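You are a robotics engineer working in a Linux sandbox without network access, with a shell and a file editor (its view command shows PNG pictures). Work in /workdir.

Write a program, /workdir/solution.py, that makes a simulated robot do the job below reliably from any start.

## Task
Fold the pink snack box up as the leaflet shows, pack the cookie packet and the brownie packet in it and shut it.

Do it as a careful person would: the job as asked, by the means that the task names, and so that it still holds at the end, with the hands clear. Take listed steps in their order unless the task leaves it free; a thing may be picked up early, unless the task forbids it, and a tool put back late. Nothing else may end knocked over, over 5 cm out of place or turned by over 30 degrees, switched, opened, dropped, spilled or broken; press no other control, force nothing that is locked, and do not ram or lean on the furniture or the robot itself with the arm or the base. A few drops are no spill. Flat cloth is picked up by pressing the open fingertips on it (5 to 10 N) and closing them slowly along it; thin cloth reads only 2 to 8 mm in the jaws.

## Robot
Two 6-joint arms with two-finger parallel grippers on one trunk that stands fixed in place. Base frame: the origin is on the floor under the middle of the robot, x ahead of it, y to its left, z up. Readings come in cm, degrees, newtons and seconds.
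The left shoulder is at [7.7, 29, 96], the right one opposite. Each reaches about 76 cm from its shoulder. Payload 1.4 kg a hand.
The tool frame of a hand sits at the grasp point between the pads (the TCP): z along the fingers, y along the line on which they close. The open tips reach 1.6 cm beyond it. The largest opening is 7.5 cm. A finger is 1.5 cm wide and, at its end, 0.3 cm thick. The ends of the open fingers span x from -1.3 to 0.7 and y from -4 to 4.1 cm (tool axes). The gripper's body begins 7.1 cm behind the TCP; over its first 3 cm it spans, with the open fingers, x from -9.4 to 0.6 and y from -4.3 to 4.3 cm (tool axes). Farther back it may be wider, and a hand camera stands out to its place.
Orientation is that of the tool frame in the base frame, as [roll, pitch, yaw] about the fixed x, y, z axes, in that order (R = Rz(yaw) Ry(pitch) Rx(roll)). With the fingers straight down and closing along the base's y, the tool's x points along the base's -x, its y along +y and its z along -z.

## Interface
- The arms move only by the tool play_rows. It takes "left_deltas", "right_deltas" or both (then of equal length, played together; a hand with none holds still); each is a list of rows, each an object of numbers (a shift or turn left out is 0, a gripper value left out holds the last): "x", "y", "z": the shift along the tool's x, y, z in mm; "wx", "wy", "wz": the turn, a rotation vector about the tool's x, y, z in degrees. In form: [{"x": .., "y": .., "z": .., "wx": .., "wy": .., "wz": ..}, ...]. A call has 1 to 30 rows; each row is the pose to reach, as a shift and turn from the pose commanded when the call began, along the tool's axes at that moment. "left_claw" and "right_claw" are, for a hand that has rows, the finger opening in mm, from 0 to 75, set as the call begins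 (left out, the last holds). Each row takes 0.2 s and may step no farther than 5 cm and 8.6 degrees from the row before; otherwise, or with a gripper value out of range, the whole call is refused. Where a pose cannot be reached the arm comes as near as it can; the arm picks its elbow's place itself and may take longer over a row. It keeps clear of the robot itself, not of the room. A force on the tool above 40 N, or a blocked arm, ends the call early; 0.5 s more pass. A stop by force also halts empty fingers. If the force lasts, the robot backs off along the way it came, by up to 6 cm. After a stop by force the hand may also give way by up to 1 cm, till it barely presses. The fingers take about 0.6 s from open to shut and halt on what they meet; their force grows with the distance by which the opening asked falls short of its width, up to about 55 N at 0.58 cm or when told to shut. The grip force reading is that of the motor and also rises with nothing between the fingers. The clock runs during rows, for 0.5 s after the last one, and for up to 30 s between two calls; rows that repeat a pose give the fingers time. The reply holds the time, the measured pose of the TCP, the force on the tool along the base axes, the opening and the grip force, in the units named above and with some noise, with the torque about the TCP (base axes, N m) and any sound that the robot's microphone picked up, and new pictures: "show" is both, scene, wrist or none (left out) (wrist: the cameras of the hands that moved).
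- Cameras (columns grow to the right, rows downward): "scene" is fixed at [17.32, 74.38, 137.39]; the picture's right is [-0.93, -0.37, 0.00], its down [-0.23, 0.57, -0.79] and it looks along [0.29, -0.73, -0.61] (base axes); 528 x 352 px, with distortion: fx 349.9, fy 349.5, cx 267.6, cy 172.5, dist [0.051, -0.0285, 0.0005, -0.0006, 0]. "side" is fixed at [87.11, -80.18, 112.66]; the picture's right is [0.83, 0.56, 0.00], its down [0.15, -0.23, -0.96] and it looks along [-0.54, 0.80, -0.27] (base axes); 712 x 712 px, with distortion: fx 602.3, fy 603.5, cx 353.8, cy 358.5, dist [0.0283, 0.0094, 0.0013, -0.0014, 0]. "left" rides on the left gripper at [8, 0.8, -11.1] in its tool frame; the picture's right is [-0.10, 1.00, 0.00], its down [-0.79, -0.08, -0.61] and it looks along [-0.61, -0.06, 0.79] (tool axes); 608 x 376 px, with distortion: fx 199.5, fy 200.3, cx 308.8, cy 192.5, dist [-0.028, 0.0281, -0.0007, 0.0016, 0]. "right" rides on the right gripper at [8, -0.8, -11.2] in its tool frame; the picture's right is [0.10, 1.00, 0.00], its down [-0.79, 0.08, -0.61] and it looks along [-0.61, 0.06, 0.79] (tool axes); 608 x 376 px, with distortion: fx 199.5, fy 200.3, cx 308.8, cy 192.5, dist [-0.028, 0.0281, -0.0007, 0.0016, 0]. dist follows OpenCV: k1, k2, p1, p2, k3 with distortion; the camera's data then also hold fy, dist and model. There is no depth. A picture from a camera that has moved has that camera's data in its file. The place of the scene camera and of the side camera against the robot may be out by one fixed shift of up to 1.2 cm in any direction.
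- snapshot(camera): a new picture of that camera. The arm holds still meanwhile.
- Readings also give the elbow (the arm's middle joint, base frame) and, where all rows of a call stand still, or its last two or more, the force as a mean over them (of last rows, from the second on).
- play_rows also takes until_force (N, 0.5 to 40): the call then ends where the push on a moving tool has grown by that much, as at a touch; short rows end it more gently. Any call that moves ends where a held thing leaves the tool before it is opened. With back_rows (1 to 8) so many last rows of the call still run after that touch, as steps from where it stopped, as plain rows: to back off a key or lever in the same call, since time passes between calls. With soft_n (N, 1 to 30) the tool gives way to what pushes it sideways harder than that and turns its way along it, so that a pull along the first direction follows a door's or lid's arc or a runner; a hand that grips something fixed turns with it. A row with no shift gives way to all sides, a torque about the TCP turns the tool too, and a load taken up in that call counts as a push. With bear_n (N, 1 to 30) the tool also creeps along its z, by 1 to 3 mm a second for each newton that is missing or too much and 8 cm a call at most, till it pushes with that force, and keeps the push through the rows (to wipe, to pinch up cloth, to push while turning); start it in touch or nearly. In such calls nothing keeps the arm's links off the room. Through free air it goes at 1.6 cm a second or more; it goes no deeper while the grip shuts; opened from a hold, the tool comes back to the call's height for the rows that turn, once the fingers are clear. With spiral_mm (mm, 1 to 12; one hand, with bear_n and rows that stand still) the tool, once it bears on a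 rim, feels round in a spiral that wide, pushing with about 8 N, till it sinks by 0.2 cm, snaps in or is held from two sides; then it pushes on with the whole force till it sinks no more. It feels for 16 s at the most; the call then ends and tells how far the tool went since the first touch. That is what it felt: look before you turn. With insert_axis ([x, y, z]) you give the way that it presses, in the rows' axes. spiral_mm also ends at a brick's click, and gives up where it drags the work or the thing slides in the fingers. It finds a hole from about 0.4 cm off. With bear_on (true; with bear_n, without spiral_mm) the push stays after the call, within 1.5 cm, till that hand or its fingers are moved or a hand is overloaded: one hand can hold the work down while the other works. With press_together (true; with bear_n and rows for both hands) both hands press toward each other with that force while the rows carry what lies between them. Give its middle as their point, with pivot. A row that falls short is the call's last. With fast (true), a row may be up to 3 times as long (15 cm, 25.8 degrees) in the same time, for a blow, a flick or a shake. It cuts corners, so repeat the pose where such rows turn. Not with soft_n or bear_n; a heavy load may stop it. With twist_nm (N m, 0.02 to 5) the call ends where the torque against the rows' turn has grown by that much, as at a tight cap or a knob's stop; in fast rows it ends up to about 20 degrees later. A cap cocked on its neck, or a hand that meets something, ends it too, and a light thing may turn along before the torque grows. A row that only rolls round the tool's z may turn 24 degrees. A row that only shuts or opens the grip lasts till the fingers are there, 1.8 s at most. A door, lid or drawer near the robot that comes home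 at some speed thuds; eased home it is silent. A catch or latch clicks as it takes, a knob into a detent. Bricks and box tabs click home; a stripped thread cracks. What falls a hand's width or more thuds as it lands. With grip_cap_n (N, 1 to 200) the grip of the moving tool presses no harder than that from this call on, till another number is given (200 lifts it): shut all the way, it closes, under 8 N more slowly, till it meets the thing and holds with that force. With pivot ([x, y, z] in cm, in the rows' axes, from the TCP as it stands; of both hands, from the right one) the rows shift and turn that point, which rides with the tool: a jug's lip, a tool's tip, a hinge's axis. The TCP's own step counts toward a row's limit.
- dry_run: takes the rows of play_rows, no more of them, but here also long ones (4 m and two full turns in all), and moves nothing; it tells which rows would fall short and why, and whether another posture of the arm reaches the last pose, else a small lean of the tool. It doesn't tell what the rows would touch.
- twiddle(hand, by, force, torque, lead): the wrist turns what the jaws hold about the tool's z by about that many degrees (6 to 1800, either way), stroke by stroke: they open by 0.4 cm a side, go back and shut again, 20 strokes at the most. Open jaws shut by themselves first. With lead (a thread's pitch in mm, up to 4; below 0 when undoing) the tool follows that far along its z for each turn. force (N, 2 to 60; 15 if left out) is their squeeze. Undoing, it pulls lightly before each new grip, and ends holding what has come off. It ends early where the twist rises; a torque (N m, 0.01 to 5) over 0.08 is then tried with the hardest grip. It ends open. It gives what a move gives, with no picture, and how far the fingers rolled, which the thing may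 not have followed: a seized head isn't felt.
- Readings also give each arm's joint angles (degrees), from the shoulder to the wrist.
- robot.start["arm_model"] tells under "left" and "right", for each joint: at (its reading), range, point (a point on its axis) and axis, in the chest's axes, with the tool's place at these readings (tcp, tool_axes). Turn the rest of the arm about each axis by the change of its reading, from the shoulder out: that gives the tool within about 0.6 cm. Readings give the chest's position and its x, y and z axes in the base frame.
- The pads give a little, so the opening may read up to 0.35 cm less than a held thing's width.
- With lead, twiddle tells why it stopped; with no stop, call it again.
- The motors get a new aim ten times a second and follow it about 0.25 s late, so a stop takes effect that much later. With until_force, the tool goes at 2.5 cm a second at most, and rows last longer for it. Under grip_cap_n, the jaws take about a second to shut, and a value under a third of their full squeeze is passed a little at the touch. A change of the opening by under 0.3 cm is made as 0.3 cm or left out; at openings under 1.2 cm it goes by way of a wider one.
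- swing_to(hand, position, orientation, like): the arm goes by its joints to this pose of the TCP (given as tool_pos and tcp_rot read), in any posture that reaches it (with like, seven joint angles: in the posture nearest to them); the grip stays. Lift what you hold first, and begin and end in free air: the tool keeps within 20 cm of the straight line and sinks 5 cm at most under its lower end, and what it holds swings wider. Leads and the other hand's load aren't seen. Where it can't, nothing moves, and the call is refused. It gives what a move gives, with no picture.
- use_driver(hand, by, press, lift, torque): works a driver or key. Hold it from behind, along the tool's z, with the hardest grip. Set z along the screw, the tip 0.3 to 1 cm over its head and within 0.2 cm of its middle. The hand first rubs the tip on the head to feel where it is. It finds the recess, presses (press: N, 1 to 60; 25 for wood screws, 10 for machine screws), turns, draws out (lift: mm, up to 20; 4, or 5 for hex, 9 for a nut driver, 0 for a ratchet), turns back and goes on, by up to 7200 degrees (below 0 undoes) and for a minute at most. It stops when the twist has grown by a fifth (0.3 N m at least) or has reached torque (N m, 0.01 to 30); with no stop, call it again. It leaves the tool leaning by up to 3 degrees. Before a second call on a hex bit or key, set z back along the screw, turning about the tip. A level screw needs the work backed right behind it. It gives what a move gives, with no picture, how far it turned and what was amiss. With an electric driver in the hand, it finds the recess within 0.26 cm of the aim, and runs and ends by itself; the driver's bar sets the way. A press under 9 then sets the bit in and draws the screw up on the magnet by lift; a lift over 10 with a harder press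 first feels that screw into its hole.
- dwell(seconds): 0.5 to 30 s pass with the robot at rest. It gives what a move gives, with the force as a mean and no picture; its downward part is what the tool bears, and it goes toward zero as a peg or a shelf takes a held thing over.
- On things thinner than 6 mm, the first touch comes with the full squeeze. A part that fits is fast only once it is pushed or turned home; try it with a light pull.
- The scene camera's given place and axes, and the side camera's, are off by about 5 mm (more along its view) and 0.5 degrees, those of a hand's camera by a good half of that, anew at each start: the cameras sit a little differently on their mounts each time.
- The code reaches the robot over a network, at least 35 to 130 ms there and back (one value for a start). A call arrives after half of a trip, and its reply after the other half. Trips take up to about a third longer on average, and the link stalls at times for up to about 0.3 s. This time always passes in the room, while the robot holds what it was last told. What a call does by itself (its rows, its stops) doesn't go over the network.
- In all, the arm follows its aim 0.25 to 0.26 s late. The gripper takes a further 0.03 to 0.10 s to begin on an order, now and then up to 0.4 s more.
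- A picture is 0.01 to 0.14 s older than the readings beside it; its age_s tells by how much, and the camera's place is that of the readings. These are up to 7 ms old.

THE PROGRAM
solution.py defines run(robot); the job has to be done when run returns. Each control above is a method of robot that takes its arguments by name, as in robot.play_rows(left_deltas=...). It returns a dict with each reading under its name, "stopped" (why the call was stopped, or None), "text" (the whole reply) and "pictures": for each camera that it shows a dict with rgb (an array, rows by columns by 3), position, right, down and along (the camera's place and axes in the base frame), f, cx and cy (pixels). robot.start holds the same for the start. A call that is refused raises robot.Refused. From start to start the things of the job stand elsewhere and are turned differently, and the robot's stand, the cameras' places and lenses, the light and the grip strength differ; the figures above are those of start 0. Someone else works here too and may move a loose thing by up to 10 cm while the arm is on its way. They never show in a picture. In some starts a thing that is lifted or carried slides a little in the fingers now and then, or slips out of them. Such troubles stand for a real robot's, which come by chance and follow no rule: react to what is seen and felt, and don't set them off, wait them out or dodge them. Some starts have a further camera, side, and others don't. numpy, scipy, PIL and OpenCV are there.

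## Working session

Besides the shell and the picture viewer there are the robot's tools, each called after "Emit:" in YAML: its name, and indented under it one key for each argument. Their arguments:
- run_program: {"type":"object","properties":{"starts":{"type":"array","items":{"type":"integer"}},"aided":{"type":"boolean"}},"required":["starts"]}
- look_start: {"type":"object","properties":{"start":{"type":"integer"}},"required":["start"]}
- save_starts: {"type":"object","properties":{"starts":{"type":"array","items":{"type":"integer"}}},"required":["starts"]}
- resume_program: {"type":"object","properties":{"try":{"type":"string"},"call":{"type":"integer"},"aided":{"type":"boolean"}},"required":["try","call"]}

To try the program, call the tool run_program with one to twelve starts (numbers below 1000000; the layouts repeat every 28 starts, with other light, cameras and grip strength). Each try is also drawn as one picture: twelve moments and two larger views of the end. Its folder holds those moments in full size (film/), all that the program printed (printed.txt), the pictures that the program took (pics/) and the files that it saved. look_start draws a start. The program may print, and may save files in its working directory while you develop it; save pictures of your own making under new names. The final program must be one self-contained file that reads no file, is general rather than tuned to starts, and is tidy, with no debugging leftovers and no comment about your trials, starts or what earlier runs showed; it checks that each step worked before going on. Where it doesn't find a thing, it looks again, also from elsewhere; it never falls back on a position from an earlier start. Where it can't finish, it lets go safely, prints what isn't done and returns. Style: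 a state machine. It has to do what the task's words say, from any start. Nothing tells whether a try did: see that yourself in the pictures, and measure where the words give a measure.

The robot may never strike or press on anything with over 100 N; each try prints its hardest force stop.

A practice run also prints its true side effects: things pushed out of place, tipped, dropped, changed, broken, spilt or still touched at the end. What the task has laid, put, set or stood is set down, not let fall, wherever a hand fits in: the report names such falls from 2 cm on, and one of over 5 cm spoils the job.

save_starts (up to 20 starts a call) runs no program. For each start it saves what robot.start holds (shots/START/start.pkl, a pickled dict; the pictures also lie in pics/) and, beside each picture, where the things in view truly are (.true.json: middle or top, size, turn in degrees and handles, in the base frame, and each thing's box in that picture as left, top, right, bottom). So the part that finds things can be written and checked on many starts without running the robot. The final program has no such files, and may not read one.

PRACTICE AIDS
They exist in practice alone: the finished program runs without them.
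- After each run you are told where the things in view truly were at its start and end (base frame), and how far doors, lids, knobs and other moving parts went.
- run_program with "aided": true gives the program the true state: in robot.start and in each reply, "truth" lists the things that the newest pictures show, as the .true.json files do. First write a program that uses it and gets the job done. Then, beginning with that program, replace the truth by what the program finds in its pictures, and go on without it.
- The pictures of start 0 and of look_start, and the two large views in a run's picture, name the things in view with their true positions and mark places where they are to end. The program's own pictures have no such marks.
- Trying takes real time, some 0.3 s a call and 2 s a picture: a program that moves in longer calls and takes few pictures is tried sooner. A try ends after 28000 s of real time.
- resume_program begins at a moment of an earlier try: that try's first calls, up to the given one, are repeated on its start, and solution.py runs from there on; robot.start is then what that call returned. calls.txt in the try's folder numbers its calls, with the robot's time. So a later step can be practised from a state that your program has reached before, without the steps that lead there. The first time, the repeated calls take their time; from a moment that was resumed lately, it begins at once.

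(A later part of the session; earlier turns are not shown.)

```bash
cd /workdir && sed -n 1,620p src/job.py
```

```text
# ---------------------------------------------------------------- choosing poses
ORIGIN = np.zeros(3)
OUTLINE_POINTS = RIM_POINT[(RIM_JOINED < 0) & ~RIM_SLOT][::3]
CREASE = 0.85    # N cm that a centimetre of crease resists with


def heading(azimuth, dip):
    return np.array([cos(dip) * cos(azimuth), cos(dip) * sin(azimuth), -sin(dip)])


def azimuth(v):
    return math.degrees(math.atan2(v[1], v[0]))


def hands(azimuths, dips, roll=30):
    """Tool axes with the fingers pointing each of these ways, at every roll."""
    return [aim(heading(a, d), heading(a, d - 90)) @ rot(UP, r) for a in azimuths for d in dips for r in range(0, 360, roll)]


def placed(point, R, at=TIP, force=ORIGIN):
    """The step with these axes that has this point of the tool at that point."""
    return Step(pose(R, point - R @ at), force, at)


def lowest(R):
    """The part of the shut fingertips that meets a level surface first."""
    x, y = np.clip(-R[2, :2] / 0.15, -1, 1)
    return np.array([0.75 * x - 0.05, 0.3 * y, 1.6])


def against(frames, push, angle, R):
    """The step at which a finger, its tip behind the push's point, just touches the panels' outside."""
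    *point, force = (value(angle) if callable(value) else value for value in (*push.point, push.force))
    ks = [NAMES.index(n) for n in push.panels]
    F, balls = frames[ks[0]], hand_balls(push.opening)[:FINGER_BALLS]
    finger = -math.copysign(1, R[:, 1] @ F[:3, 2])
    step = placed(apply(F, (*point, 0)), R, TIP + (0, finger * push.opening / 2, 0), F[:3, 2] * force)
    balls = balls[balls[:, 1] * finger > 0] if push.opening else balls
    P = apply(inv(F) @ step.T, balls[:, :3])
    beside = np.maximum((P[:, :2] @ FENCES[ks, :, :2].transpose(0, 2, 1) + FENCES[ks, None, :, 2]).max(-1).min(0), 0)
    over = beside < balls[:, 3]
    return step.moved(-F[:3, 2] * (P[over, 2] + np.sqrt(balls[over, 3] ** 2 - beside[over] ** 2)).max())


def between(keys, values, at):
    """The tool axes at this place between the keys."""
    k = np.interp(at, keys, np.arange(len(keys)))
    i = min(int(k), len(keys) - 2)
    return blend(pose(values[i]), pose(values[i + 1]), k - i)[:3, :3]


def cheapest(costs, links):
    """The cheapest way to pick one of each layer, and what it costs."""
    total, before = costs[0], []
    for cost, link in zip(costs[1:], links):
        ways = total[:, None] + link
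        total = cost + ways.min(0)
        before.append(ways.argmin(0))
    chain = [int(total.argmin())]
    for best in before[::-1]:
        chain.insert(0, int(best[chain[0]]))
    return chain, total.min()


def span(a, b, size):
    return np.linspace(a, b, max(2, math.ceil(abs(b - a) / size) + 1))


def ramp(angles, values):
    return lambda angle: np.interp(angle, angles, values)


# What is pushed, where, the box's state at each angle, and how hard. With an opening, the panel lies between the
# fingers. Sway lists other angles that the back wall may take meanwhile.
Push = collections.namedtuple('Push', 'panels point state force opening sway', defaults=[0.0, ()])
# A flap that is rolled over: where along its crease, the hand's tilt along it, the camera's side and the first lean.
Roll = collections.namedtuple('Roll', 'flap place tilt camera lean')


# ---------------------------------------------------------------- the job
class Job:
    def __init__(self, robot):
        self.rig = Rig(robot)
        self.world = self.rig.world
        self.grips, self.snacks, self.views, self.sights = {}, {}, [], []

    def step(self, point, R, at=TIP, force=ORIGIN):
        """A step given in the box's frame."""
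        B = self.world.box()
        return placed(apply(B, point), B[:3, :3] @ R, np.asarray(at, float), B[:3, :3] @ force)

    def imagine(self, place=None, tip=None, **angles):
        """The estimate as it would be with the box placed, tipped or folded otherwise."""
        x = self.world.x.copy()
        if place is not None:
            x[World.PLACE] = place
        if tip is not None:
            x[World.TIP] = tip
        for name, angle in angles.items():
            x[self.world.index(name)] = angle
        return x

    @contextlib.contextmanager
    def supposing(self, x):
        """Plan as if the estimate were this one."""
        real, self.world.x = self.world.x, x
        try:
            yield
        finally:
            self.world.x = real

    def frames(self, **changes):
        return self.world.frames(self.imagine(**changes))

    def level(self):
        """The axes of the box as it would stand flat on the table."""
        return rot(UP, self.world.x[World.PLACE][2])

    def choose(self, side, options, other=None):
        """Of options (cost, poses, result) the result with the least cost and trouble, and that sum."""
        other = self.rig.arms[OTHER[side]].balls() if other is None else other
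        strain = self.rig.arms[side].strain
        bounded = [(cost + max(strain(T) for T, *_ in poses), cost, poses, result) for cost, poses, result in options]
        best, least = None, np.inf
        for bound, cost, poses, result in sorted(bounded, key=lambda option: option[0]):
            if bound >= least:
                break
            worst = 0.0
            for T, opening, frames, *near in poses:
                worst = max(worst, self.rig.trouble(side, T, opening, frames, *near or [other]))
                if cost + worst >= least:
                    break
            else:
                best, least = result, cost + worst
                chosen = poses  #D
        explain(self, side, least, chosen, other)  #D
        return best, least

    def plan_push(self, side, push, keys, first=None):
        """Tool axes for a push at these angles, so that the arm has room all the way and turns little."""
        arm, other, level = self.rig.arms[side], self.rig.arms[OTHER[side]].balls(), self.level()
        lids, on_lid = [self.frames(back=a) for a in push.sway], CARRIES[NAMES.index('lid')][:, None, None]
        trouble = lambda step, frames: self.rig.trouble(side, step.T, push.opening, [frames] + [np.where(on_lid, F, frames) for F in lids], other)
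        layers, costs, joints = [], [], []
        for angle in keys:
            frames, options = self.world.frames(push.state(angle)), []
            normal = frames[NAMES.index(push.panels[0])][:3, 2]
            for R in [first] if first is not None and not layers else PUSH_AXES:
                _, across, facing = normal @ level @ R
                if facing > -0.5 and (abs(across) > 0.65 or not push.opening) or R is first:
                    step = against(frames, push, angle, level @ R)
                    cost = (max(-facing - (0.2 if push.opening else 0.1), facing - 0.75 - 0.25 * abs(normal[2]), 0) / 0.4) ** 2
                    cost += step.force @ step.force * (1 - facing ** 2) / 40
                    options.append((arm.strain(step.T), cost, step, R, np.sign(across) * push.opening))
            options.sort(key=lambda option: option[0])
            options = options[:max(20, sum(option[0] < 1.5 for option in options))]
            entering = not layers and not push.opening
            costs.append(np.array([cost + max(trouble(step, frames), entering and trouble(step.back(ENTRY), frames))
                                   for _, cost, step, _, _ in options]))
            joints.append([(*solve_arm(side, step.T)[0] * (1, 1, 1, 1, 1, 0.7), 100 * finger) for _, _, step, _, finger in options])
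            layers.append([option[3] for option in options])
        links, tried = [(cdist(a, b) / 70) ** 2 for a, b in zip(joints, joints[1:])], {}
        for _ in range(150):
            chain, total = cheapest(costs, links)
            axes = [layer[i] for layer, i in zip(layers, chain)]
            new = [link for link in zip(itertools.count(), chain, chain[1:]) if link not in tried]
            for k, i, j in new:
                worst = max(trouble(self.push_step(push, a, between(keys, axes, a)), self.world.frames(push.state(a)))
                            for a in np.linspace(keys[k], keys[k + 1], 5)[1:-1])
                tried[k, i, j] = extra = max(2 * worst - costs[k][i] - costs[k + 1][j], 0)
                links[k][i, j] += extra
                if extra > 1:
                    links[k] += 0.1 * extra * np.outer(*(np.exp(-(cdist(q, [q[n]])[:, 0] / 40) ** 2) for q, n in zip(joints[k:], (i, j))))
            if not new:
                break
        explain(self, side, total, [(self.push_step(push, a, between(keys, axes, a)).T, push.opening, self.world.frames(push.state(a))) for a in span(keys[0], keys[-1], 7)], other)  #D
        return axes

    def push_step(self, push, angle, axes, loaded=False):
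        step = against(self.world.frames(push.state(angle)), push, angle, self.level() @ axes)
        return step if loaded else step.pushing(ORIGIN)

    def pusher(self, side, push, keys, first=None):
        """A function that gives the steps of this push from one angle to another; only a rising one bears its force."""
        axes = self.plan_push(side, push, keys, first)
        return lambda a, b: [self.push_step(push, c, between(keys, axes, c), b > a) for c in span(a, b, 7)]

    def wait(self, seconds):
        for part in np.diff(span(0, seconds, 30)):
            self.rig.take(self.rig.robot.dwell(seconds=max(float(part), 0.5)))

    def look(self, *cameras, otherwise=()):
        fit, self.views = self.rig.look(*cameras, otherwise=otherwise)
        report(self.rig, fit, self.views)  #D
        return fit

    def unmoved(self, side):
        """Look whether the box still lies where it was."""
        before = self.world.box()
        self.world.loosen(0.3, 1)
        need(self.look(side)['share'] > 0.5, 'the box is not where it was')
        return np.abs(apply(before, OUTLINE_POINTS) - apply(self.world.box(), OUTLINE_POINTS)).max() < 2.5

    def vantage(self, side, X):
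        """Bring this hand's camera to where it sees these points well."""
        rig, frames = self.rig, self.world.frames()
        arm, other = rig.arms[side], rig.arms[OTHER[side]].balls()
        middle, lens, options = X.mean(0), self.world.lens[side][:3, 3], []
        now = solve_arm(side, arm.goal.T)[0]
        for R in hands(range(0, 360, 45), (80, 62, 45), 45):
            eye = middle - R @ (-0.25, 0, 0.97) * 23
            T = pose(R, eye - R @ lens)
            if arm.strain(T) < 0.5:
                seen = (first_hit(frames, eye, X)[1] > 0.96) & ~hidden(other, eye, X)
                turn = np.linalg.norm((solve_arm(side, T)[0] - now) * SWEEP)
                options.append((3 * (1 - seen.mean()) + (turn / 60) ** 2 + R[2, 2] + 1, [(T, arm.opening, frames)], T))
        if options:
            rig.travel(side, self.choose(side, options)[0])

    def survey(self, side, names, otherwise=()):
        """Look at these panels from where they show well."""
        mine = np.isin(RIM_PANEL, [NAMES.index(n) for n in names])
        F = self.world.frames()[RIM_PANEL[mine]]
        self.vantage(side, np.einsum('nij,nj->ni', F[:, :3, :3], RIM_POINT[mine])[::3] + F[::3, :3, 3])
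        return self.look(side, otherwise=otherwise)

    # ------------------------------------------------------------ holding
    def press(self, side, step, force, above=2.5):
        """Hold the card down with the shut fingertips."""
        self.rig.travel(side, step.moved(above * UP), 0)
        self.rig.settle(side, 0.25)
        self.rig.move({side: [step.moved(0.2 * UP).pushing(-1.5 * UP), step.pushing(-force * UP)]}, speed=3.5)
        brief(self.rig, side, 'press')  #D

    def unpress(self, side):
        free = self.rig.arms[side].goal.pushing(ORIGIN)
        self.rig.move({side: [free, free.moved(2.5 * UP)]}, speed=6)

    def shut_on(self, side, name):
        self.rig.move({}, claws={side: 0}, rest=2, grip_cap_n=200)
        brief(self.rig, side, 'shut')  #D
        self.grips[side] = name
        need(self.rig.arms[side].opening > 0.1, 'the fingers have missed the card')

    def grip_pose(self, side):
        return inv(self.world.frames()[NAMES.index(self.grips[side])]) @ self.rig.arms[side].pose()

    def carry(self, states, speed=5.0, turn=25.0, riders=()):
        """Take the panels that the hands grip through these states of the box."""
        frames, grips = [self.world.frames(x) for x in states], {side: self.grip_pose(side) for side in self.grips}
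        paths = {side: [Step(F[NAMES.index(self.grips[side])] @ G, at=ORIGIN) for F in frames] for side, G in grips.items()}
        for side in riders:
            goal = self.rig.arms[side].goal
            paths[side] = [Step(F[0] @ inv(self.world.box()) @ goal.T, goal.force, goal.at) for F in frames]
        self.rig.move(paths, speed, turn)
        self.world.suppose(states[-1])
        for side in grips: brief(self.rig, side, 'carried')  #D
        need(all(self.rig.arms[side].opening > 0.1 for side in grips), 'the card has slipped out of the fingers')

    def let_go(self, *sides, opening=2.5, back=5.5):
        self.rig.insist({}, claws=dict.fromkeys(sides, opening), grip_cap_n=200)
        self.rig.insist({side: self.rig.arms[side].goal.back(back) for side in sides}, speed=6)
        for side in sides:
            self.grips.pop(side, None)

    # ------------------------------------------------------------ getting to know the table
    def begin(self):
        self.sights = [self.rig.view(camera, self.rig.reply) for camera in CAMERAS]
        return 'find_blank'

    def find_blank(self):
        """Seek the flat blank all over the table, with the fixed camera and, failing that, with all three."""
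        world, views = self.world, self.sights[:1]
        for attempt in range(3):
            T, share = world.locate(views, 'box', pose(None, (48, 8, world.x[World.TABLE])), 52, 0.6, range(0, 360, 4))
            if share > 0.5:
                break
            self.park(*list(BASE)[:attempt + 1])
            views = [self.rig.view(camera) for camera in CAMERAS]
        need(share > 0.5, 'the blank is not to be seen')
        place = *T[:2, 3], azimuth(T[:, 0])
        for i, value, spread in zip(itertools.count(World.PLACE.start), place, (3, 3, 4)):
            world.forget(i, value, spread)
        fit = world.fit(views[:1], 12)
        if fit['share'] > 0.6:
            world.accept(fit, views[:1])
        report(self.rig, fit, views[:1])  #D
        return 'calibrate'

    def calibrate(self):
        """Look at the blank with each hand turned three ways; this shows the errors of its joints and its camera."""
        rig = self.rig
        for side in ('right', 'left'):
            self.park(OTHER[side])
            for twist, height, opening in ((0, 12, 7.5), (55, 9, 0), (-55, 9, 7.5)):
                middle, frames, options = self.world.box()[:3, 3], self.world.frames(), []
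                way = azimuth(middle - BASE[side])
                for dip, short in itertools.product((82, 72, 62, 52, 45), (0, 4, 8, 12)):
                    R = aim(heading(way, dip), heading(way, dip + 90)) @ rot(UP, twist)
< truncated lines 302-379 >
...rld.loosen(0.2, 0.7)
        self.look(side)
        rig.move({side: at(0, -0.5, -0.9)}, speed=3)
        rig.settle(side)
        low = rig.touch(side, at(0, -0.5))
        brief(rig, side, f'touch {low:.2f}')  #D
        rig.move({side: [at(0, 0, low, (2.0, -1.5)), at(0, 0, low, (3.5, -0.5))]}, speed=2, rest=2)
        brief(rig, side, 'push')  #D
        rig.move({side: [at(a, 0, low, (3.5 - a / 40, min(0.9, a / 14))) for a in range(3, 52, 4)]}, speed=2, rest=3)
        brief(rig, side, 'lift')  #D
        rig.move({side: [at(40, -0.6, low), at(25, -1.0, low), at(22, -0.9, low + 1.4)]}, speed=4)
        brief(rig, side, 'off')  #D
        rig.move({side: at(22, 0, low + 1.4, (2.5, 0))}, speed=2, rest=2)
        rig.move({side: [at(a, 0, low + 1.4, (max(3.3 - a / 25, 0), 0.9)) for a in range(26, 103, 4)]}, speed=3, rest=10)
        brief(rig, side, 'stand')  #D
        rig.move({side: [at(a, 0, low + 1.4) for a in (85, 70, 55)] + [at(45, -0.8, 0), at(45, -0.8, -5)]}, speed=7)
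        self.unpress(OTHER[side])
        self.world.expect(8.0, **{ear: 55})
        self.world.loosen(0.3, 1.5)
        self.look(side, otherwise=[self.imagine(**{ear: 5})])
        return 'place_blank' if self.world.angle(ear) > 35 else 'lift_ear'

    # ------------------------------------------------------------ moving the blank
    def crowding(self, places, x, margin):
        """For each of these places of a box so folded, how far it would lack the margin to other things, or support."""
        table, F = self.rig.table, (inv(self.world.box(x)) @ self.world.frames(x))[RIM_PANEL[::4]]
        P = np.einsum('nij,nj->ni', F[:, :3, :3], RIM_POINT[::4]) + F[:, :3, 3]
        turn, middle = np.exp(1j * np.radians(places[:, 2:])), (places[:, :2] @ (1, 1j))[:, None]
        low, P = P[:, 2] < 3.5, P @ (1, 1j, 0) * turn + middle
        P = np.stack([P.real, P.imag], -1)
        borne = np.r_[OUTLINE[0] @ (1, 1j), -10.1j * (x[self.world.index('front')] < 30)] * turn + middle
        return np.maximum.reduce([margin - table.at(table.to_any, P[:, low]).min(1), 1 - table.at(table.to_tall, P).min(1),
                                  table.edge + 0.5 - borne.real.min(1), 0 * places[:, 0]])

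    def way_to(self, yaw, slope, x=None, margin=1.2, worth=1.0):
        """Places that lead to a free one that both hands reach well, where the box's yaw is near yaw + slope * y."""
        x = self.world.x if x is None else x
        now = x[World.PLACE]
        goals = np.vstack([now, grid(np.arange(32, 52), np.arange(-2, 36), np.arange(-124, -70, 4))])
        goals[:, 2] += 360 * np.round((now[2] - goals[:, 2]) / 360)
        ahead, left, turn = goals.T
        reach = cdist(goals[:, :2], [base[:2] for base in BASE.values()]).max(1)
        faults = ((ahead - 41) / 5, np.maximum(38 - ahead, 0) / 1.5, np.maximum(reach - 50, 0) / 5, (left - 4) / 20,
                  ((turn - yaw - slope * left + 180) % 360 - 180) / 6)
        cost = np.square(faults).sum(0) + 6 * self.crowding(goals, x, margin) + np.abs((goals - now) / (30, 30, 60)).sum(1)
        goal = goals[cost.argmin()] if cost.min() + worth < cost[0] else now
        shifts, way = grid(np.arange(-12, 13), np.arange(-12, 13), [0]), []
        for s in span(0, 1, 1 / max(np.abs((goal - now) / (3, 3, 8)).max(), 1))[1:-1]:
            places = now + s * (goal - now) + shifts
            way.append(places[(np.linalg.norm(shifts, axis=1) + 4 * self.crowding(places, x, 1.2)).argmin()])
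        print('way', now.round(), '->', goal.round(), len(way), cost[0].round(1), cost.min().round(1), self.crowding(np.array(way + [goal]), x, 1.2).max().round(1))  #D
        return way + [goal]

    def is_at(self, place):
        return np.abs(place - self.world.x[World.PLACE]).max() < 0.5

    def pinches(self, name, depths, places, leans):
        """Ways to take a panel by its faces, as tool poses in the panel's frame."""
        k = NAMES.index(name)
        out = cross(AXIS[k], UP) * -1
        for r, v, lean, camera in itertools.product(depths, places, leans, (-1, 1)):
            z = -cos(lean) * out - sin(lean) * np.abs(AXIS[k])
            yield pose(aim(z, camera * cross(UP, z)), PIVOT[k] + r * out + v * np.abs(AXIS[k])), r, v, lean

    def take(self, side, name, G, depth=3.0):
        """Bring the open fingers so deep round this panel and shut them."""
        rig = self.rig
        step = lambda: Step(self.world.frames()[NAMES.index(name)] @ G, at=ORIGIN)
        rig.travel(side, step().back(depth + 3), PINCH_OPENING)
        self.look(side)
        rig.move({side: step().back(depth + 0.5)}, speed=5)
        rig.settle(side, 0.2)
        rig.move({side: step()}, speed=4)
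        brief(rig, side, 'round')  #D
        self.shut_on(side, name)
        self.world.loosen(0.4, 2)
        self.world.expect(5.0, **{name: self.world.angle(name)})
        self.look(side)

    def flat_place(self):
        """Where the box would lie with its front crease set down."""
        crease = apply(self.world.box(), (0, -HALF_Y, 0)) + HALF_Y * self.level()[:, 1]
        return np.array([*crease[:2], self.world.x[World.PLACE][2]])

    def tipped(self, place, tip, front, back=2.0):
        """The base tipped up about the front crease, or about the front wall's free edge where that is lower."""
        raised = max(tip - front, 0)
        shift = (HALF_Y * (cos(tip) - 1) + WALL * (cos(raised) - 1)) * np.array([-sin(place[2]), cos(place[2]), 0])
        return self.imagine(place + shift, (tip, 0, HALF_Y * sin(tip) + WALL * sin(raised)), front=front, back=back)

    def place_blank(self):
        """Drag the blank by its ear to the working place; take the ear so that it can also raise the front wall."""
        way = self.way_to(*FLAT_YAW)
        drag = [self.imagine(place) for place in way]
        ends = [(drag[:n], 4 + 6 * (1 - n / len(drag))) for n in sorted({math.ceil(len(drag) * s / 6) for s in range(1, 7)})]
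        plans = []
        for ear, side in itertools.product(('ear_fL', 'ear_fR'), BASE):
            if self.world.angle(ear) < 35:
                continue
            k, options, now = NAMES.index(ear), [], self.world.frames()
            tasks = [(states, cost, False) for states, cost in ends]
            if (ear, side) == ('ear_fL', 'left'):
                tasks.append((drag + [self.tipped(way[-1], LIFT_TIP, -SAG)], 0, True))
            for (states, cost, raising), upright in itertools.product(tasks, (85, 65)):
                for x in states:
                    x[self.world.index(ear)] = upright
                last = states[-1] if raising else self.imagine(states[-1][World.PLACE], **{ear: EAR_REST})
                frames = [self.world.frames(x) for x in [last] + states[::-1][:3] + states[:-3:2]]
                for G, r, _, _ in self.pinches(ear, (4.3,), (-8.9,), range(-40, 31, 7)):
                    poses = [(F[k] @ G, 0.3, F) for F in frames] + [(now[k] @ G, PINCH_OPENING, now)]
                    poses += [(Step(F[k] @ G).back(5.5), 0, F) for F in (now, frames[0])[:2 - raising]]
                    options.append((cost + (85 - upright) / 100, poses, (ear, side, G, upright, raising, min(len(states), len(way)))))
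            plans.append(self.choose(side, options, FAR_AWAY))
        (ear, side, G, upright, raising, count), cost = min(plans, key=lambda plan: plan[1])
        print('place', ear, side, G[:3, 2], upright, raising, count, len(way), round(cost, 2))  #D
        self.park(OTHER[side])
        self.take(side, ear, G)
        self.carry([self.imagine(**{ear: a}) for a in span(self.world.angle(ear), upright, 10)])
        self.carry([self.imagine(place) for place in way[:count]], speed=7)
        self.world.loosen(0.5, 2)
        self.look(side)
        if raising:
            return 'prop_lid'
        self.carry([self.imagine(**{ear: a}) for a in span(upright, EAR_REST, 10)])
        self.let_go(side)
        self.world.expect(6.0, **{ear: EAR_REST - 2})
        self.world.loosen(0.5, 2)
        self.look(side)
        return 'lift_ear' if count == len(way) and self.world.angle('ear_fL') < 35 else 'place_blank'

    # ------------------------------------------------------------ front and back wall
    @staticmethod
    def fork(state, force):
        """The push of the right hand's open fingers round the lid's wing."""
        return Push(('wingR', 'lid'), (8.4, 18.5), state, force, 7.0)

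    def prop_lid(self):
        """Tip the blank up by its ear, put a finger of the right hand under the lid and set the blank down on it."""
        rig, place = self.rig, self.flat_place()
        under = self.fork(lambda a: self.tipped(place, a, 0, 0), 0)
        both = self.fork(lambda a: self.imagine(place, ORIGIN, back=max(a, 2 * LOW_TIP)) if a > 0 else
                         self.tipped(place, *[max(-a, LOW_TIP)] * 2), 1.2)
        self.fork_axes = self.plan_push('right', both, (-80, -45, -LOW_TIP, 60, FORK_BEND))[2]
        prop = self.push_step(under, PROP_TIP, self.fork_axes)
        rig.travel('right', prop.moved(self.level() @ (6.5, 0, 0)), under.opening)
        self.carry([self.tipped(place, a, -SAG, -2) for a in span(0, LIFT_TIP, 6)])
        rig.move({'right': prop}, speed=5)
        brief(rig, 'right', 'under')  #D
        self.carry([self.tipped(place, PROP_TIP, 0)])
        self.carry([self.imagine(ear_fL=a) for a in span(self.world.angle('ear_fL'), 60, 8)])
        self.let_go('left')
        self.world.suppose(self.tipped(place, PROP_TIP - 1, -1), self.tipped(place, PROP_TIP + 2, -1))
        self.world.expect(6.0, ear_fL=58)
        self.world.expect(1.5, front=-1, back=1)
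        self.world.loosen(0.5, 2, 2)
        self.survey('left', ('front', 'base'), [self.tipped(place, 0, 0, 0)])
        need(self.world.x[World.TIP][0] > PROP_TIP / 2, 'the lid does not rest on the finger')
        return 'raise_front'

    def raise_front(self):
        """With the front wall held flat, raise the rest of the blank nearly upright, so that their crease takes the bend."""
        rig, place, options = self.rig, self.flat_place(), []
        tilt = self.fork(lambda a: self.tipped(place, a, a, min(a / 8, 5)), 0.8)
        for u, top in itertools.product((-3, 0, 3), (88, 78, 68)):
            frames = self.world.frames(tilt.state(top)), self.world.frames()
            for R in hands((30, 50, 70, 90, 110), (75, 65, 55, 45), 30):
                step = placed(apply(frames[0][1], (u, -8.6, CARD)), self.level() @ R, lowest(R))
                poses = [(step.pushing(-11 * UP), 0, frames[0]), (step.moved(3 * UP), 0, frames[1])]
                options.append(((88 - top) / 20 + (R[2, 2] + 1) * 2, poses, (step, top)))
        (step, top), _ = self.choose('left', options)
        self.press('left', step, 11, 3.5)
        push = self.pusher('right', tilt, span(PROP_TIP, top, 30), self.fork_axes)
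        rig.move({'right': push(PROP_TIP + 2, top)}, speed=8, rest=6)
        brief(rig, 'right', f'tipped {top}')  #D
        rig.move({'right': push(top, PROP_TIP + 4)}, speed=9)
        free = rig.arms['left'].goal.pushing(ORIGIN)
        rig.move({'left': [free, free.moved(self.level() @ (0, 0.4, 2.0))]}, speed=1.5)
        rig.move({'left': free.moved(self.level() @ (0, 1.5, 6.0)), 'right': self.push_step(tilt, LOW_TIP, self.fork_axes)}, speed=5)
        self.world.suppose(self.tipped(place, LOW_TIP, 0.47 * top), self.tipped(place, LOW_TIP + 3, 0.47 * top))
        self.world.expect(6.0, front=0.47 * top)
        self.world.loosen(0.7, 2.5, 1.5)
        self.survey('left', ('front', 'base'), [self.tipped(place, 0, 0.47 * top, 0)])
        return 'raise_back'

    def hold_down(self, side, points, states, force, above=2.5):
        """Press on the best of these points of the flat card, clear of the box in all these states."""
        frames, options = [self.world.frames(x) for x in states], []
        for (n, point), R in itertools.product(enumerate(points), hands((-20, 0, 20, 45, 70, 90), (80, 70, 60, 50), 30)):
            step = placed(apply(frames[0][0], (*point, CARD)), self.level() @ R, lowest(R))
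            options.append(((R[2, 2] + 1) * 4 + 0.4 * n, [(step.pushing(-force * UP), 0, F) for F in frames], step))
        self.press(side, self.choose(side, options)[0], force, above)

    def raise_back(self):
        """With the base held down, raise the lid and the back wall."""
        rig, place = self.rig, self.flat_place()
        lift = self.fork(lambda a: self.imagine(tip=ORIGIN, back=a, lid=0, wingR=0), 1.5)
        self.hold_down('left', ((-4.5, -0.5), (-3, -0.5), (-5, -2)), [self.imagine(place, ORIGIN, back=FORK_BEND + 3)], 12, 3)
        self.world.suppose(self.imagine(place))
        self.world.level()
        self.world.expect(4.0, back=1.5 * LOW_TIP)
        self.world.expect(2.0, lid=3, wingR=3)
        self.world.loosen(0.4, 1.5)
        self.look('left')
        push = self.pusher('right', lift, (2 * LOW_TIP, 55, 90, FORK_BEND), self.fork_axes)
        rig.move({'right': push(2 * LOW_TIP, FORK_BEND)}, speed=7)
        self.wait(5)
        brief(rig, 'right', 'forked')  #D
        rig.move({'right': push(FORK_BEND, 58)}, speed=8)
        rig.move({'right': rig.arms['right'].goal.moved(self.level() @ (6.5, 0, 1.5))}, speed=8)
        self.world.expect(6.0, back=62)
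        self.world.expect(2.5, lid=1, wingR=0)
        self.world.loosen(0.5, 3)
        self.unpress('left')
        self.survey('left', ('base', 'back', 'ear_bL'), [self.imagine(back=0)])
        need(self.world.angle('back') > 45, 'the back wall has not risen')
        return 'set_back'

    def set_back(self):
        """Push the lid far over the base, so that the back wall springs back to upright."""
        rig, first = self.rig, self.world.angle('back') - 7
        self.hold_down('left', ((-12, 1.5), (-15.5, 1.5), (-17.5, 1.5)), [self.imagine(back=a) for a in (BACK_BEND, 125, 100)], 14)
        down = Push(('back', 'lid', 'wingR', 'ear_bR'), (5.5, ramp((first + 5, 118), (18.5, 10.0))),
                    lambda a: self.imagine(back=a, lid=0), ramp((70, 100, 118, 135, 150), (0.5, 1.8, 4.5, 7, 13)))
        push = self.pusher('right', down, span(first, BACK_BEND, 38))
        start = push(first, first)[0]
        rig.travel('right', start.back(ENTRY), 0)
        rig.move({'right': start}, speed=7)
        rig.move({'right': push(first, 125)}, speed=6)
        brief(rig, 'right', 'half')  #D
        rig.move({'right': push(125, BACK_BEND)}, speed=4)
        self.wait(9)
        brief(rig, 'right', 'held')  #D
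        rig.move({'right': push(BACK_BEND, 80)}, speed=8)
        self.world.expect(7.0, back=90)
        self.world.expect(3.0, lid=2, ear_bL=-8, ear_bR=-8)
        self.world.loosen(0.5, 3)
        self.survey('right', ('front', 'back', 'ear_bR'), [self.imagine(back=first + 7)])
        need(self.world.angle('back') > 72, 'the back wall does not stay upright')
        return 'take_front'

    def hold(self, side, force=7.0):
        """Press the gripped box onto the table."""
```

```bash
cd /workdir && sed -n 300,381p src/job.py
```

```text
                for dip, short in itertools.product((82, 72, 62, 52, 45), (0, 4, 8, 12)):
                    R = aim(heading(way, dip), heading(way, dip + 90)) @ rot(UP, twist)
                    T = pose(R, middle + height * UP - R[:, 0] * (3, 3, 0) - short * heading(way, 0))
                    options.append((((82 - dip) / 50) ** 2 + (short / 8) ** 2, [(T, opening, frames)], T))
                rig.travel(side, self.choose(side, options)[0], opening)
                if self.look(side)['share'] < 0.6:
                    self.sights[0] = rig.view('scene')
                    return 'find_blank'
                self.sights += self.views
        return 'map_table'

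    def map_table(self):
        """Find the packets, and the room that there is to work in."""
        world = self.world
        plane = pose(None, (48, -5, world.x[World.TABLE] + BOARD + SNACK_MIDDLE))
        self.sights.append(self.rig.view('scene'))
        for name in SNACKS:
            self.snacks[name], share = world.locate(self.sights, name, plane, 42, 0.45, range(0, 180, 12))
            spotted(self, name, self.sights[3], self.snacks[name], share)  #D
            if share < 0.3:
                self.find_snack(name)
        self.mind_snacks()
        self.rig.table, self.sights = Table(world, self.sights, self.snacks.values()), []
        mapped(self)  #D
        return 'lift_ear'

    # ------------------------------------------------------------ the first grip
    def park(self, *sides):
        for side in sides:
            if np.linalg.norm(self.rig.arms[side].goal.T[:3, 3] - PARK[side][:3, 3]) > 1:
                self.rig.travel(side, PARK[side])

    def ear_step(self, ear, axes, angle, inside=0.0, below=0.0, force=ORIGIN):
        """The step with the outer finger's face at the end of this ear; the force is along and across the ear."""
        s = SIGN[ear[-1]]
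        along, across = np.array([s * cos(angle), 0, sin(angle)]), np.array([-s * sin(angle), 0, cos(angle)])
        point = (s * 8.5, -8.3, 0) + 5.7 * along - (s * inside, 0, below)
        at = (lowest(axes)[0], np.sign(axes[0, 1] * s) * EAR_OPENING / 2, 1.6)
        return self.step(point, axes, at, -force[0] * along + force[1] * across)

    def plan_ear(self):
        """The ear, the hand and its axes, and the other hand's press, with which the first fold is easiest."""
        plans, flat = [], self.world.frames()
        for ear, side in itertools.product(('ear_fL', 'ear_fR'), BASE):
            s, options = SIGN[ear[-1]], []
            for tilt, camera in itertools.product((0, -10, 10, -20, 20, -30, 30), (-1, 1)):
                axes = rot((0, s, 0), 7) @ aim((0, sin(tilt), -cos(tilt)), (0, camera, 0))
                steps = [self.ear_step(ear, axes, a, below=b) for a, b in ((0, -0.2), (100, 1.5), (100, -2))]
                options.append(((tilt / 30) ** 2, [(p.T, EAR_OPENING, flat) for p in steps], (axes, steps)))
            (axes, steps), cost = self.choose(side, options, FAR_AWAY)
            plans.append((cost + 0.6 * (ear != 'ear_fL') + 0.3 * (side == 'right'), ear, side, axes, steps))
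        best, least = None, np.inf
        for cost, ear, side, axes, steps in sorted(plans, key=lambda plan: plan[0]):
            if cost >= least:
                break
            holder, options = OTHER[side], []
            for u, v in itertools.product((2, 5.5), (0, 4.5, 8)):
                point = apply(self.world.box(), (-SIGN[ear[-1]] * u, v - 8.3, CARD))
                way = azimuth(point - BASE[holder])
                for R in hands((way - 40, way, way + 40), (78, 68, 58, 48), 45):
                    step = placed(point, R, lowest(R))
                    options.append((((1 + R[2, 2]) / 0.3) ** 2 + 0.04 * v + 0.02 * u, [(step.pushing(-12 * UP), 0, flat)], (step, v)))
            (step, v), more = self.choose(holder, options, np.vstack([arm_balls(side, p.T, EAR_OPENING) for p in steps]))
            if cost + more < least:
                best, least = (ear, side, axes, step, 10 + 0.6 * v), cost + more
        print('plan_ear', best[:2], round(least, 2), best[2][:, 2], 'holder', apply(inv(self.world.box()) @ best[3].T, TIP), best[3].T[:3, 2])  #D
        return best

    def lift_ear(self):
        """One hand holds the blank down. The other lifts an ear by friction on its end and bends it up as a handle."""
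        rig = self.rig
        ear, side, axes, hold, force = self.plan_ear()
        at = functools.partial(self.ear_step, ear, axes)
        self.park(OTHER[side])
        rig.travel(side, at(0, -0.5, -7), EAR_OPENING)
        if not self.unmoved(side):
            return 'lift_ear'
        self.press(OTHER[side], hold, force)
        rig.move({side: at(0, -0.5, -2.5)}, speed=6)
        self.world.loosen(0.2, 0.7)
        self.look(side)
        rig.move({side: at(0, -0.5, -0.9)}, speed=3)
```

```bash
cd /workdir && sed -n 620,930p src/job.py
```

```text
        """Press the gripped box onto the table."""
        self.rig.move({side: self.rig.arms[side].goal.pushing(-force * UP)})

    def plan_grip(self, side, name, places, states, opening, other=None):
        """The best of the ways to take this wall from above, given states that the box is to go through."""
        k, options = NAMES.index(name), []
        frames = [self.world.frames(x) for x in states]
        for G, _, v, lean in self.pinches(name, (4.0 if name == 'front' else 4.8,), places, [SIDE[side] * a for a in (15, 25, 35, 45)]):
            poses = [(F[k] @ G, opening, F) for F in frames] + [(frames[0][k] @ G @ pose(None, (0, 0, -5)), opening, frames[0])]
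            options.append((((abs(lean) - 35) / 25) ** 2 + 0.1 * (5 - abs(v)), poses, G))
        return self.choose(side, options, other)[0]

    def take_front(self):
        """With the base held down, the right hand pushes the front wall upright with one finger and shuts on it."""
        rig, rest = self.rig, self.world.angle('front')
        upright = self.imagine(front=90)
        G = self.plan_grip('right', 'front', (4, 5), [upright], SCOOP_OPENING)
        top = Step(self.world.frames(upright)[NAMES.index('front')] @ G, at=ORIGIN)

        def scoop(a, before=0.0, force=0.0):
            shift = (0, SCOOP_OPENING / 2 - WALL * cos(a) - CARD / 2 - before, min(WALL * sin(a) - 4.0, 0))
            return top.moved(self.level() @ shift).pushing(self.level() @ (0, force * sin(a), force * cos(a)))
        rig.travel('right', scoop(rest, 1.2).back(6.5), SCOOP_OPENING)
        self.look('right')
        top = Step(self.frames(front=90)[NAMES.index('front')] @ G, at=ORIGIN)
        rest = self.world.angle('front')
        rig.move({'right': scoop(rest, 1.0)}, speed=5)
        rig.move({'right': [scoop(a, 0, 3.0) for a in span(rest, 65, 5)]}, speed=3)
        brief(rig, 'right', 'scooped')  #D
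        self.shut_on('right', 'front')
        rig.move({'right': top})
        self.unpress('left')
        self.world.expect(3.0, front=90)
        self.world.loosen(0.4, 1.5)
        self.look('left', 'right')
        return 'fold_ears'

    # ------------------------------------------------------------ ears and side walls
    def slide(self, holder, way, *riders):
        """Slide the held box along this way; the riders keep their poses on it."""
        if self.is_at(way[-1]):
            return
        self.hold(holder, 0)
        self.carry([self.imagine(place) for place in way], speed=7, riders=riders)
        self.hold(holder)
        self.world.loosen(0.5, 2)
        self.look(holder, *riders)

    def fold_ear(self, side, ear, top, seconds):
        """Sweep an ear round far beyond square, so that it springs back to square."""
        rig, s = self.rig, SIGN[ear[-1]]
        push = Push((ear,), (s * 12.8, 8.3 * (1 if 'b' in ear else -1)), lambda a: self.imagine(**{ear: a}), 1.2, sway=(81, 92))
        first = self.world.angle(ear) - 15
        steps = self.pusher(side, push, span(first, top, 45))
        rig.travel(side, steps(first, first)[0].back(ENTRY), 0)
        self.look(side)
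        rig.move({side: steps(first, first)[0]}, speed=6)
        rig.move({side: steps(first, top)}, speed=6, turn=40)
        brief(rig, side, 'swept')  #D
        self.wait(seconds)
        rig.move({side: steps(top, 70)}, speed=7, turn=40)
        self.world.expect(8.0, **{ear: 92})
        if 'b' in ear:
            self.world.expect(6.0, back=72)
        self.world.loosen(0.3, 1)
        self.survey(side, (ear,))
        brief(rig, side, 'rest')  #D

    def fold_ears(self):
        """While one hand holds the front wall, the other folds in the two ears on its side."""
        holder = next(iter(self.grips))
        side = OTHER[holder]
        if holder == 'right':
            self.park(side)
            self.slide(holder, self.way_to(*WALL_YAW))
        for ear in ('ear_b', 'ear_f'):
            self.fold_ear(side, ear + side[0].upper(), 158, 4)
            need(self.world.angle(ear + side[0].upper()) > 78, 'an ear does not stay folded in')
        return 'hand_over' if side == 'left' else 'square_back'

    def hand_over(self):
        G = self.plan_grip('left', 'front', (-3, -4, -5), [self.world.x, self.rolled(1)], PINCH_OPENING)
        self.take('left', 'front', G)
        self.hold('right', 0)
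        self.let_go('right')
        self.hold('left')
        return 'fold_ears'

    def square_back(self):
        """Folding the ears leaves the back wall leaning out; push it upright again."""
        rig, first = self.rig, self.world.angle('back') - 6
        lean = Push(('lid', 'wingR'), (6.0, 17.5), lambda a: self.imagine(back=a, lid=0), ramp((80, 95), (0.4, 1.0)))
        push = self.pusher('right', lean, (first, 95))
        start = push(first, first)[0]
        rig.travel('right', start.back(ENTRY), 0)
        rig.move({'right': start}, speed=8)
        rig.move({'right': push(first, 95)}, speed=6, rest=5)
        brief(rig, 'right', 'squared')  #D
        rig.move({'right': push(95, 76)}, speed=4)
        brief(rig, 'right', 'left')  #D
        self.world.expect(2.5, back=86, lid=1)
        return 'fold_side'

    def rolled(self, s):
        """The box rolled about its other side's crease, so that the flap on this side is off the table."""
        other = {'outer' + ('L' if s > 0 else 'R'): ROLL} if self.world.angle('outer' + ('L' if s > 0 else 'R')) < 45 else {}
        return self.imagine(tip=(0, -s * ROLL, HALF_X * sin(ROLL)), **other)

    def bent(self, name, angle):
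        """The estimate with this flap bent so far; an inner wall shares the bend with its wall's top."""
        if name.startswith('inner'):
            top = min(0.75 * angle, 25 + 0.4 * angle, 65)
            return self.imagine(**{'outer' + name[-1]: 90, 'top' + name[-1]: top, name: angle - top})
        return self.imagine(**{name: angle})

    def roll_axes(self, roll, lean):
        """The tool axes that straddle a flap's crease, in the frame of the panel that carries it."""
        k = NAMES.index(roll.flap)
        along, out = np.abs(AXIS[k]), -cross(AXIS[k], UP)
        return rot(AXIS[k], -lean) @ aim(sin(roll.tilt) * along - cos(roll.tilt) * out, roll.camera * along)

    def rolling(self, roll, angle, force=0.0):
        """The step and opening at which one fingertip bends a flap so far while the other is behind its wall."""
        k, frames = NAMES.index(roll.flap), self.world.frames(self.bent(roll.flap, angle))
        inner = roll.flap.startswith('inner')
        wall, flap = frames[NAMES.index('outer' + roll.flap[-1] if inner else 'lid')], frames[k]
        point = PIVOT[k] + roll.place * np.abs(AXIS[k]) - (3.8 if inner else 3.0) * cross(AXIS[k], UP)
        tip = apply(flap, point - (CARD / 2 + 0.45 * max(cos(angle), 0)) * UP)
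        opening = max(apply(inv(wall), tip)[2], 0) + np.interp(angle, (100, 140, 180), (1.0, 0.3, 0.05))
        R = self.roll_axes(roll, np.interp(angle, (0, 80), (roll.lean, 0)))
        at = np.array([0, np.sign(R[2, 1]) * opening / 2, 1.6])
        return placed(tip, wall[:3, :3] @ R, at, force * flap[:3, 2]), opening

    def roll_poses(self, roll, angles, force):
        return [(*self.rolling(roll, a, force), self.world.frames(self.bent(roll.flap, a))) for a in angles]

    def roll_over(self, rolls, angles, force, lift=0.0):
        """Roll flaps over their creases and squeeze them against the panels that carry them."""
        rig = self.rig
        for angle in angles:
            steps, openings = zip(*(self.rolling(roll, angle, force) for roll in rolls.values()))
            rig.insist(dict(zip(rolls, steps)), claws=dict(zip(rolls, openings)), speed=4, rest=0)
            for side in rolls: brief(rig, side, f'roll {angle}')  #D
        steps = {side: self.rolling(roll, 180)[0].moved(lift * UP) for side, roll in rolls.items()}
        rig.insist(steps, claws=dict.fromkeys(rolls, 0), speed=1.5, rest=3, grip_cap_n=20)
        for side in rolls: brief(rig, side, 'shut')  #D

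    def fold_side(self):
        """Push a side flap upright, roll its inner wall over the ears and squeeze it home."""
        rig, holder = self.rig, next(iter(self.grips))
        side = OTHER[holder]
        s, S = SIDE[side], side[0].upper()
        outer, inner = 'outer' + S, 'inner' + S
        flap, G = Push((inner,), (s * 18.4, 0), lambda a: self.imagine(**{outer: a}), 1.4), self.grip_pose(holder)

        def raising(roll, lean, a, loaded=False):
            R = rot((0, -s, 0), 90) @ self.roll_axes(roll, np.interp(a, (20, 90), (lean, roll.lean)))
            return self.push_step(flap._replace(point=(s * 18.4, roll.place)), a, R, loaded)
        options, way = [], self.way_to(*WALL_YAW, self.imagine(**{outer: 90}), 2.5) if side == 'right' else [self.world.x[World.PLACE]]
        for tilt, v, lean in itertools.product((22, 30, 38, 46), (0, -1), (50, 40, 32)):
            roll = Roll(inner, v, tilt, -1, 22)
            with self.supposing(self.imagine(way[-1])):
                poses = [(*p, self.hand_at(holder, self.world.x, G)) for p in self.roll_poses(roll, (0, 50, 110, 175), 3.5)]
            poses += [(raising(roll, lean, a).T, 0, self.frames(**{outer: a})) for a in (20, 55)]
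            poses.append((raising(roll, lean, 20).moved(self.level() @ (s * 2.5, 0, 0)), 0, self.world.frames()))
            options.append((tilt / 100 - 0.1 * v + (50 - lean) / 40, poses, (roll, lean)))
        (roll, lean), _ = self.choose(side, options)
        print('side', roll, lean)  #D
        under = lambda: raising(roll, lean, 20)
        rig.travel(side, under().moved(self.level() @ (s * 3.5, 0, 0.6)).back(4), 0)
        self.look(side)
        flat = self.world.x.copy()
        self.hold(holder, 0)
        start = under()
        self.carry([self.rolled(s)])
        rig.move({side: [start.moved(self.level() @ (s * 3.3, 0, 0.6)), start]}, speed=5)
        brief(rig, side, 'under')  #D
        self.carry([flat])
        self.hold(holder, 8)
        rig.move({side: [raising(roll, lean, a, True) for a in span(20, 88, 7)]}, speed=6)
        brief(rig, side, 'outer')  #D
        if side == 'right':
            self.world.expect(4.0, outerR=86)
            self.world.expect(3.0, topR=2, innerR=2)
            self.slide(holder, way, side)
        rig.clicks = 0
        self.roll_over({side: roll}, WALL_KEYS, 3.3, 0.7)
        self.world.suppose(self.bent(inner, 180))
        self.grips[side] = outer
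        self.home = rig.arms[side].goal.pushing(ORIGIN)
        return 'lock_side'

    def lock_side(self):
        """Squeeze the inner wall home and draw it down, so that its tabs click into their slots."""
        rig, (holder, side) = self.rig, self.grips
        home, S = self.home, side[0].upper()

        def squeeze(path, force, opening=0):
            rig.insist({side: path}, claws={side: opening}, speed=2, rest=3, grip_cap_n=force)
            brief(rig, side, f'lock {force}')  #D
        for attempt, (grip, pull) in enumerate(((6, 11), (10, 16), (4, 9))):
            if attempt:
                squeeze(home.moved(-0.9 * UP), 25)
                squeeze(home, 25, 1.8)
            if rig.clicks < 2:
                squeeze(home, 200 if rig.arms[side].opening > 1.1 else 25)
            if rig.clicks < 2:
                squeeze([home.pushing(-3 * UP), home.moved(-0.7 * UP).pushing(-pull * UP)], grip)
            if rig.clicks >= 2:
                break
        squeeze(home.moved(-0.7 * UP), 30)
        need(rig.clicks >= 2, 'the tabs of a side wall have not clicked home')
        squeeze(home.moved(-0.5 * UP), 200, 2.6)
        self.world.expect(0.2, **{n + S: angle for n, angle in LOCKED.items()})
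        self.world.expect(2.0 if side == 'right' else 0.2, front=88.5, back=88.5)
        self.world.loosen(0.4, 1.5)
        squeeze(home, 200)
        self.hold(holder, 0)
        self.let_go(holder, back=7)
        self.hold(side)
        return 'fold_side' if side == 'right' else 'place_box'

    def place_box(self):
        """Slide the open box by its left wall to where it is to be packed and shut."""
        loose, ways = [name for name in SNACKS if not self.packed(name)], []
        for margin in (2.5, 5, 8, 11) if loose else (1.2,):
            way = self.way_to(*LID_YAW, margin=margin, worth=1 if self.grips else 3)
            with self.supposing(self.imagine(way[-1])):
                cost = max((self.plan_snack(name)[1] for name in loose), default=0)
            ways.append((cost + margin / 10, way))
            if cost < 2:
                break
        self.mind_snacks(*filter(self.packed, SNACKS))
        way, inside = min(ways, key=operator.itemgetter(0))[1], {n: self.in_box(n) for n in SNACKS if n not in loose}
        if not self.is_at(way[-1]):
            self.park('right')
            if not self.grips:
                states = [self.imagine(place) for place in (self.world.x[World.PLACE], way[-1])]
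                self.take('left', 'outerL', self.plan_grip('left', 'outerL', (-2, 0), states, PINCH_OPENING))
            self.slide('left', way)
        if self.grips:
            self.hold('left', 0)
            self.let_go('left', back=7)
            self.world.loosen(0.4, 1.5)
            self.look('left')
        self.snacks.update({name: self.world.box() @ T for name, T in inside.items()})
        return 'take_snack' if loose else 'fold_wings'

    # ------------------------------------------------------------ packing
    def mind_snacks(self, *others):
        """Keep the arms clear of the packets, but for these."""
        self.rig.things = np.vstack([NO_BALLS] + [carried(T, SNACK_BALLS) for n, T in self.snacks.items() if n not in others])

    def in_box(self, name):
        return inv(self.world.box()) @ self.snacks[name]

    def packed(self, name):
        """Whether this packet lies in one half of the box."""
        T = self.in_box(name)
        return 1.9 < abs(T[0, 3]) < 5.8 and abs(T[1, 3]) < 2.5 and abs(T[1, 1]) > 0.92

    def lying(self, T):
        """This pose of a packet at the height of what it lies on."""
        x, y, _ = np.abs(apply(inv(self.world.box()), T[:3, 3]))
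        on_board = not self.rig.table or self.rig.table.at(self.rig.table.to_any, T[None, :3, 3])[0] < 0
        floor = CARD if x < HALF_X and y < HALF_Y else BOARD * on_board
        return pose(T[:3, :3], (*T[:2, 3], self.world.x[World.TABLE] + floor + SNACK_MIDDLE))

    def spot(self, name, view):
        """Seek a packet in this view near where it was last seen; tells whether it shows."""
        T, share = self.world.locate([view], name, self.snacks[name], 17, 0.34, range(-90, 90, 12))
        if share > 0.3:
            T, share = self.world.locate([view], name, self.lying(T), 8.5, 0.15, range(-9, 10, 3))
            self.snacks[name] = T
        spotted(self, name, view, T, share)  #D
        return share > 0.3

    def find_snack(self, name):
        """Look for a packet all over the table, with the fixed camera and then from above with the hands'."""
        table = pose(None, (48, -5, self.world.x[World.TABLE] + SNACK_MIDDLE))
        for camera, point in (('scene', None), ('right', (45, -15)), ('left', (42, 15)), ('right', (55, -35)), ('right', (32, -5))):
            self.park(*(side for side in BASE if side != camera))
            if point:
                self.vantage(camera, np.array([(*point, table[2, 3])]))
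            T, share = self.world.locate([self.rig.view(camera)], name, table, 42, 0.45, range(0, 180, 12))
            if share > 0.3:
                self.snacks[name] = self.lying(T)
                return
        raise Setback(f'the {name} packet is not to be seen')

    def plan_snack(self, name):
        """The hand, its pose on this packet and in the box, with which the packet is easiest to pack."""
        frames, box, plans = self.world.frames(), self.world.box(), []
        halves = [-np.sign(self.in_box(n)[0, 3]) for n in SNACKS if n != name and self.packed(n)] or (1, -1)
        self.mind_snacks(*SNACKS)
        for side in BASE:
            options = []
            for half, end, tilt, roll in itertools.product(halves, (0, 180), (30, 37, 44), (0, -8, 8)):
                G = placed(ORIGIN, aim((0, sin(tilt), -cos(tilt)), (0, -1, 0)), PAD).T
                grip = pose(rot(UP, end) @ rot((0, 1, 0), roll)) @ G
                slot = pose(rot((0, 1, 0), -9 * half), (3.25 * half, 0.3, CARD + SNACK_MIDDLE + 0.45))
                poses = [(pose(None, rise * UP) @ T, opening, frames) for rise in (0, 7)
                         for T, opening in ((self.snacks[name] @ grip, 7.0), (box @ slot @ G, 5.4))]
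                options.append((abs(roll) / 10 + tilt / 100 + 0.4 * (side == 'left'), poses, (side, grip, G, slot)))
            plans.append(self.choose(side, options, arm_balls(OTHER[side], PARK[OTHER[side]], 7.5)))
        self.mind_snacks(name)
        return min(plans, key=operator.itemgetter(1))

    def take_snack(self):
        """Take the next packet gently across its width, looking for it on the way down."""
        if all(map(self.packed, SNACKS)):
```

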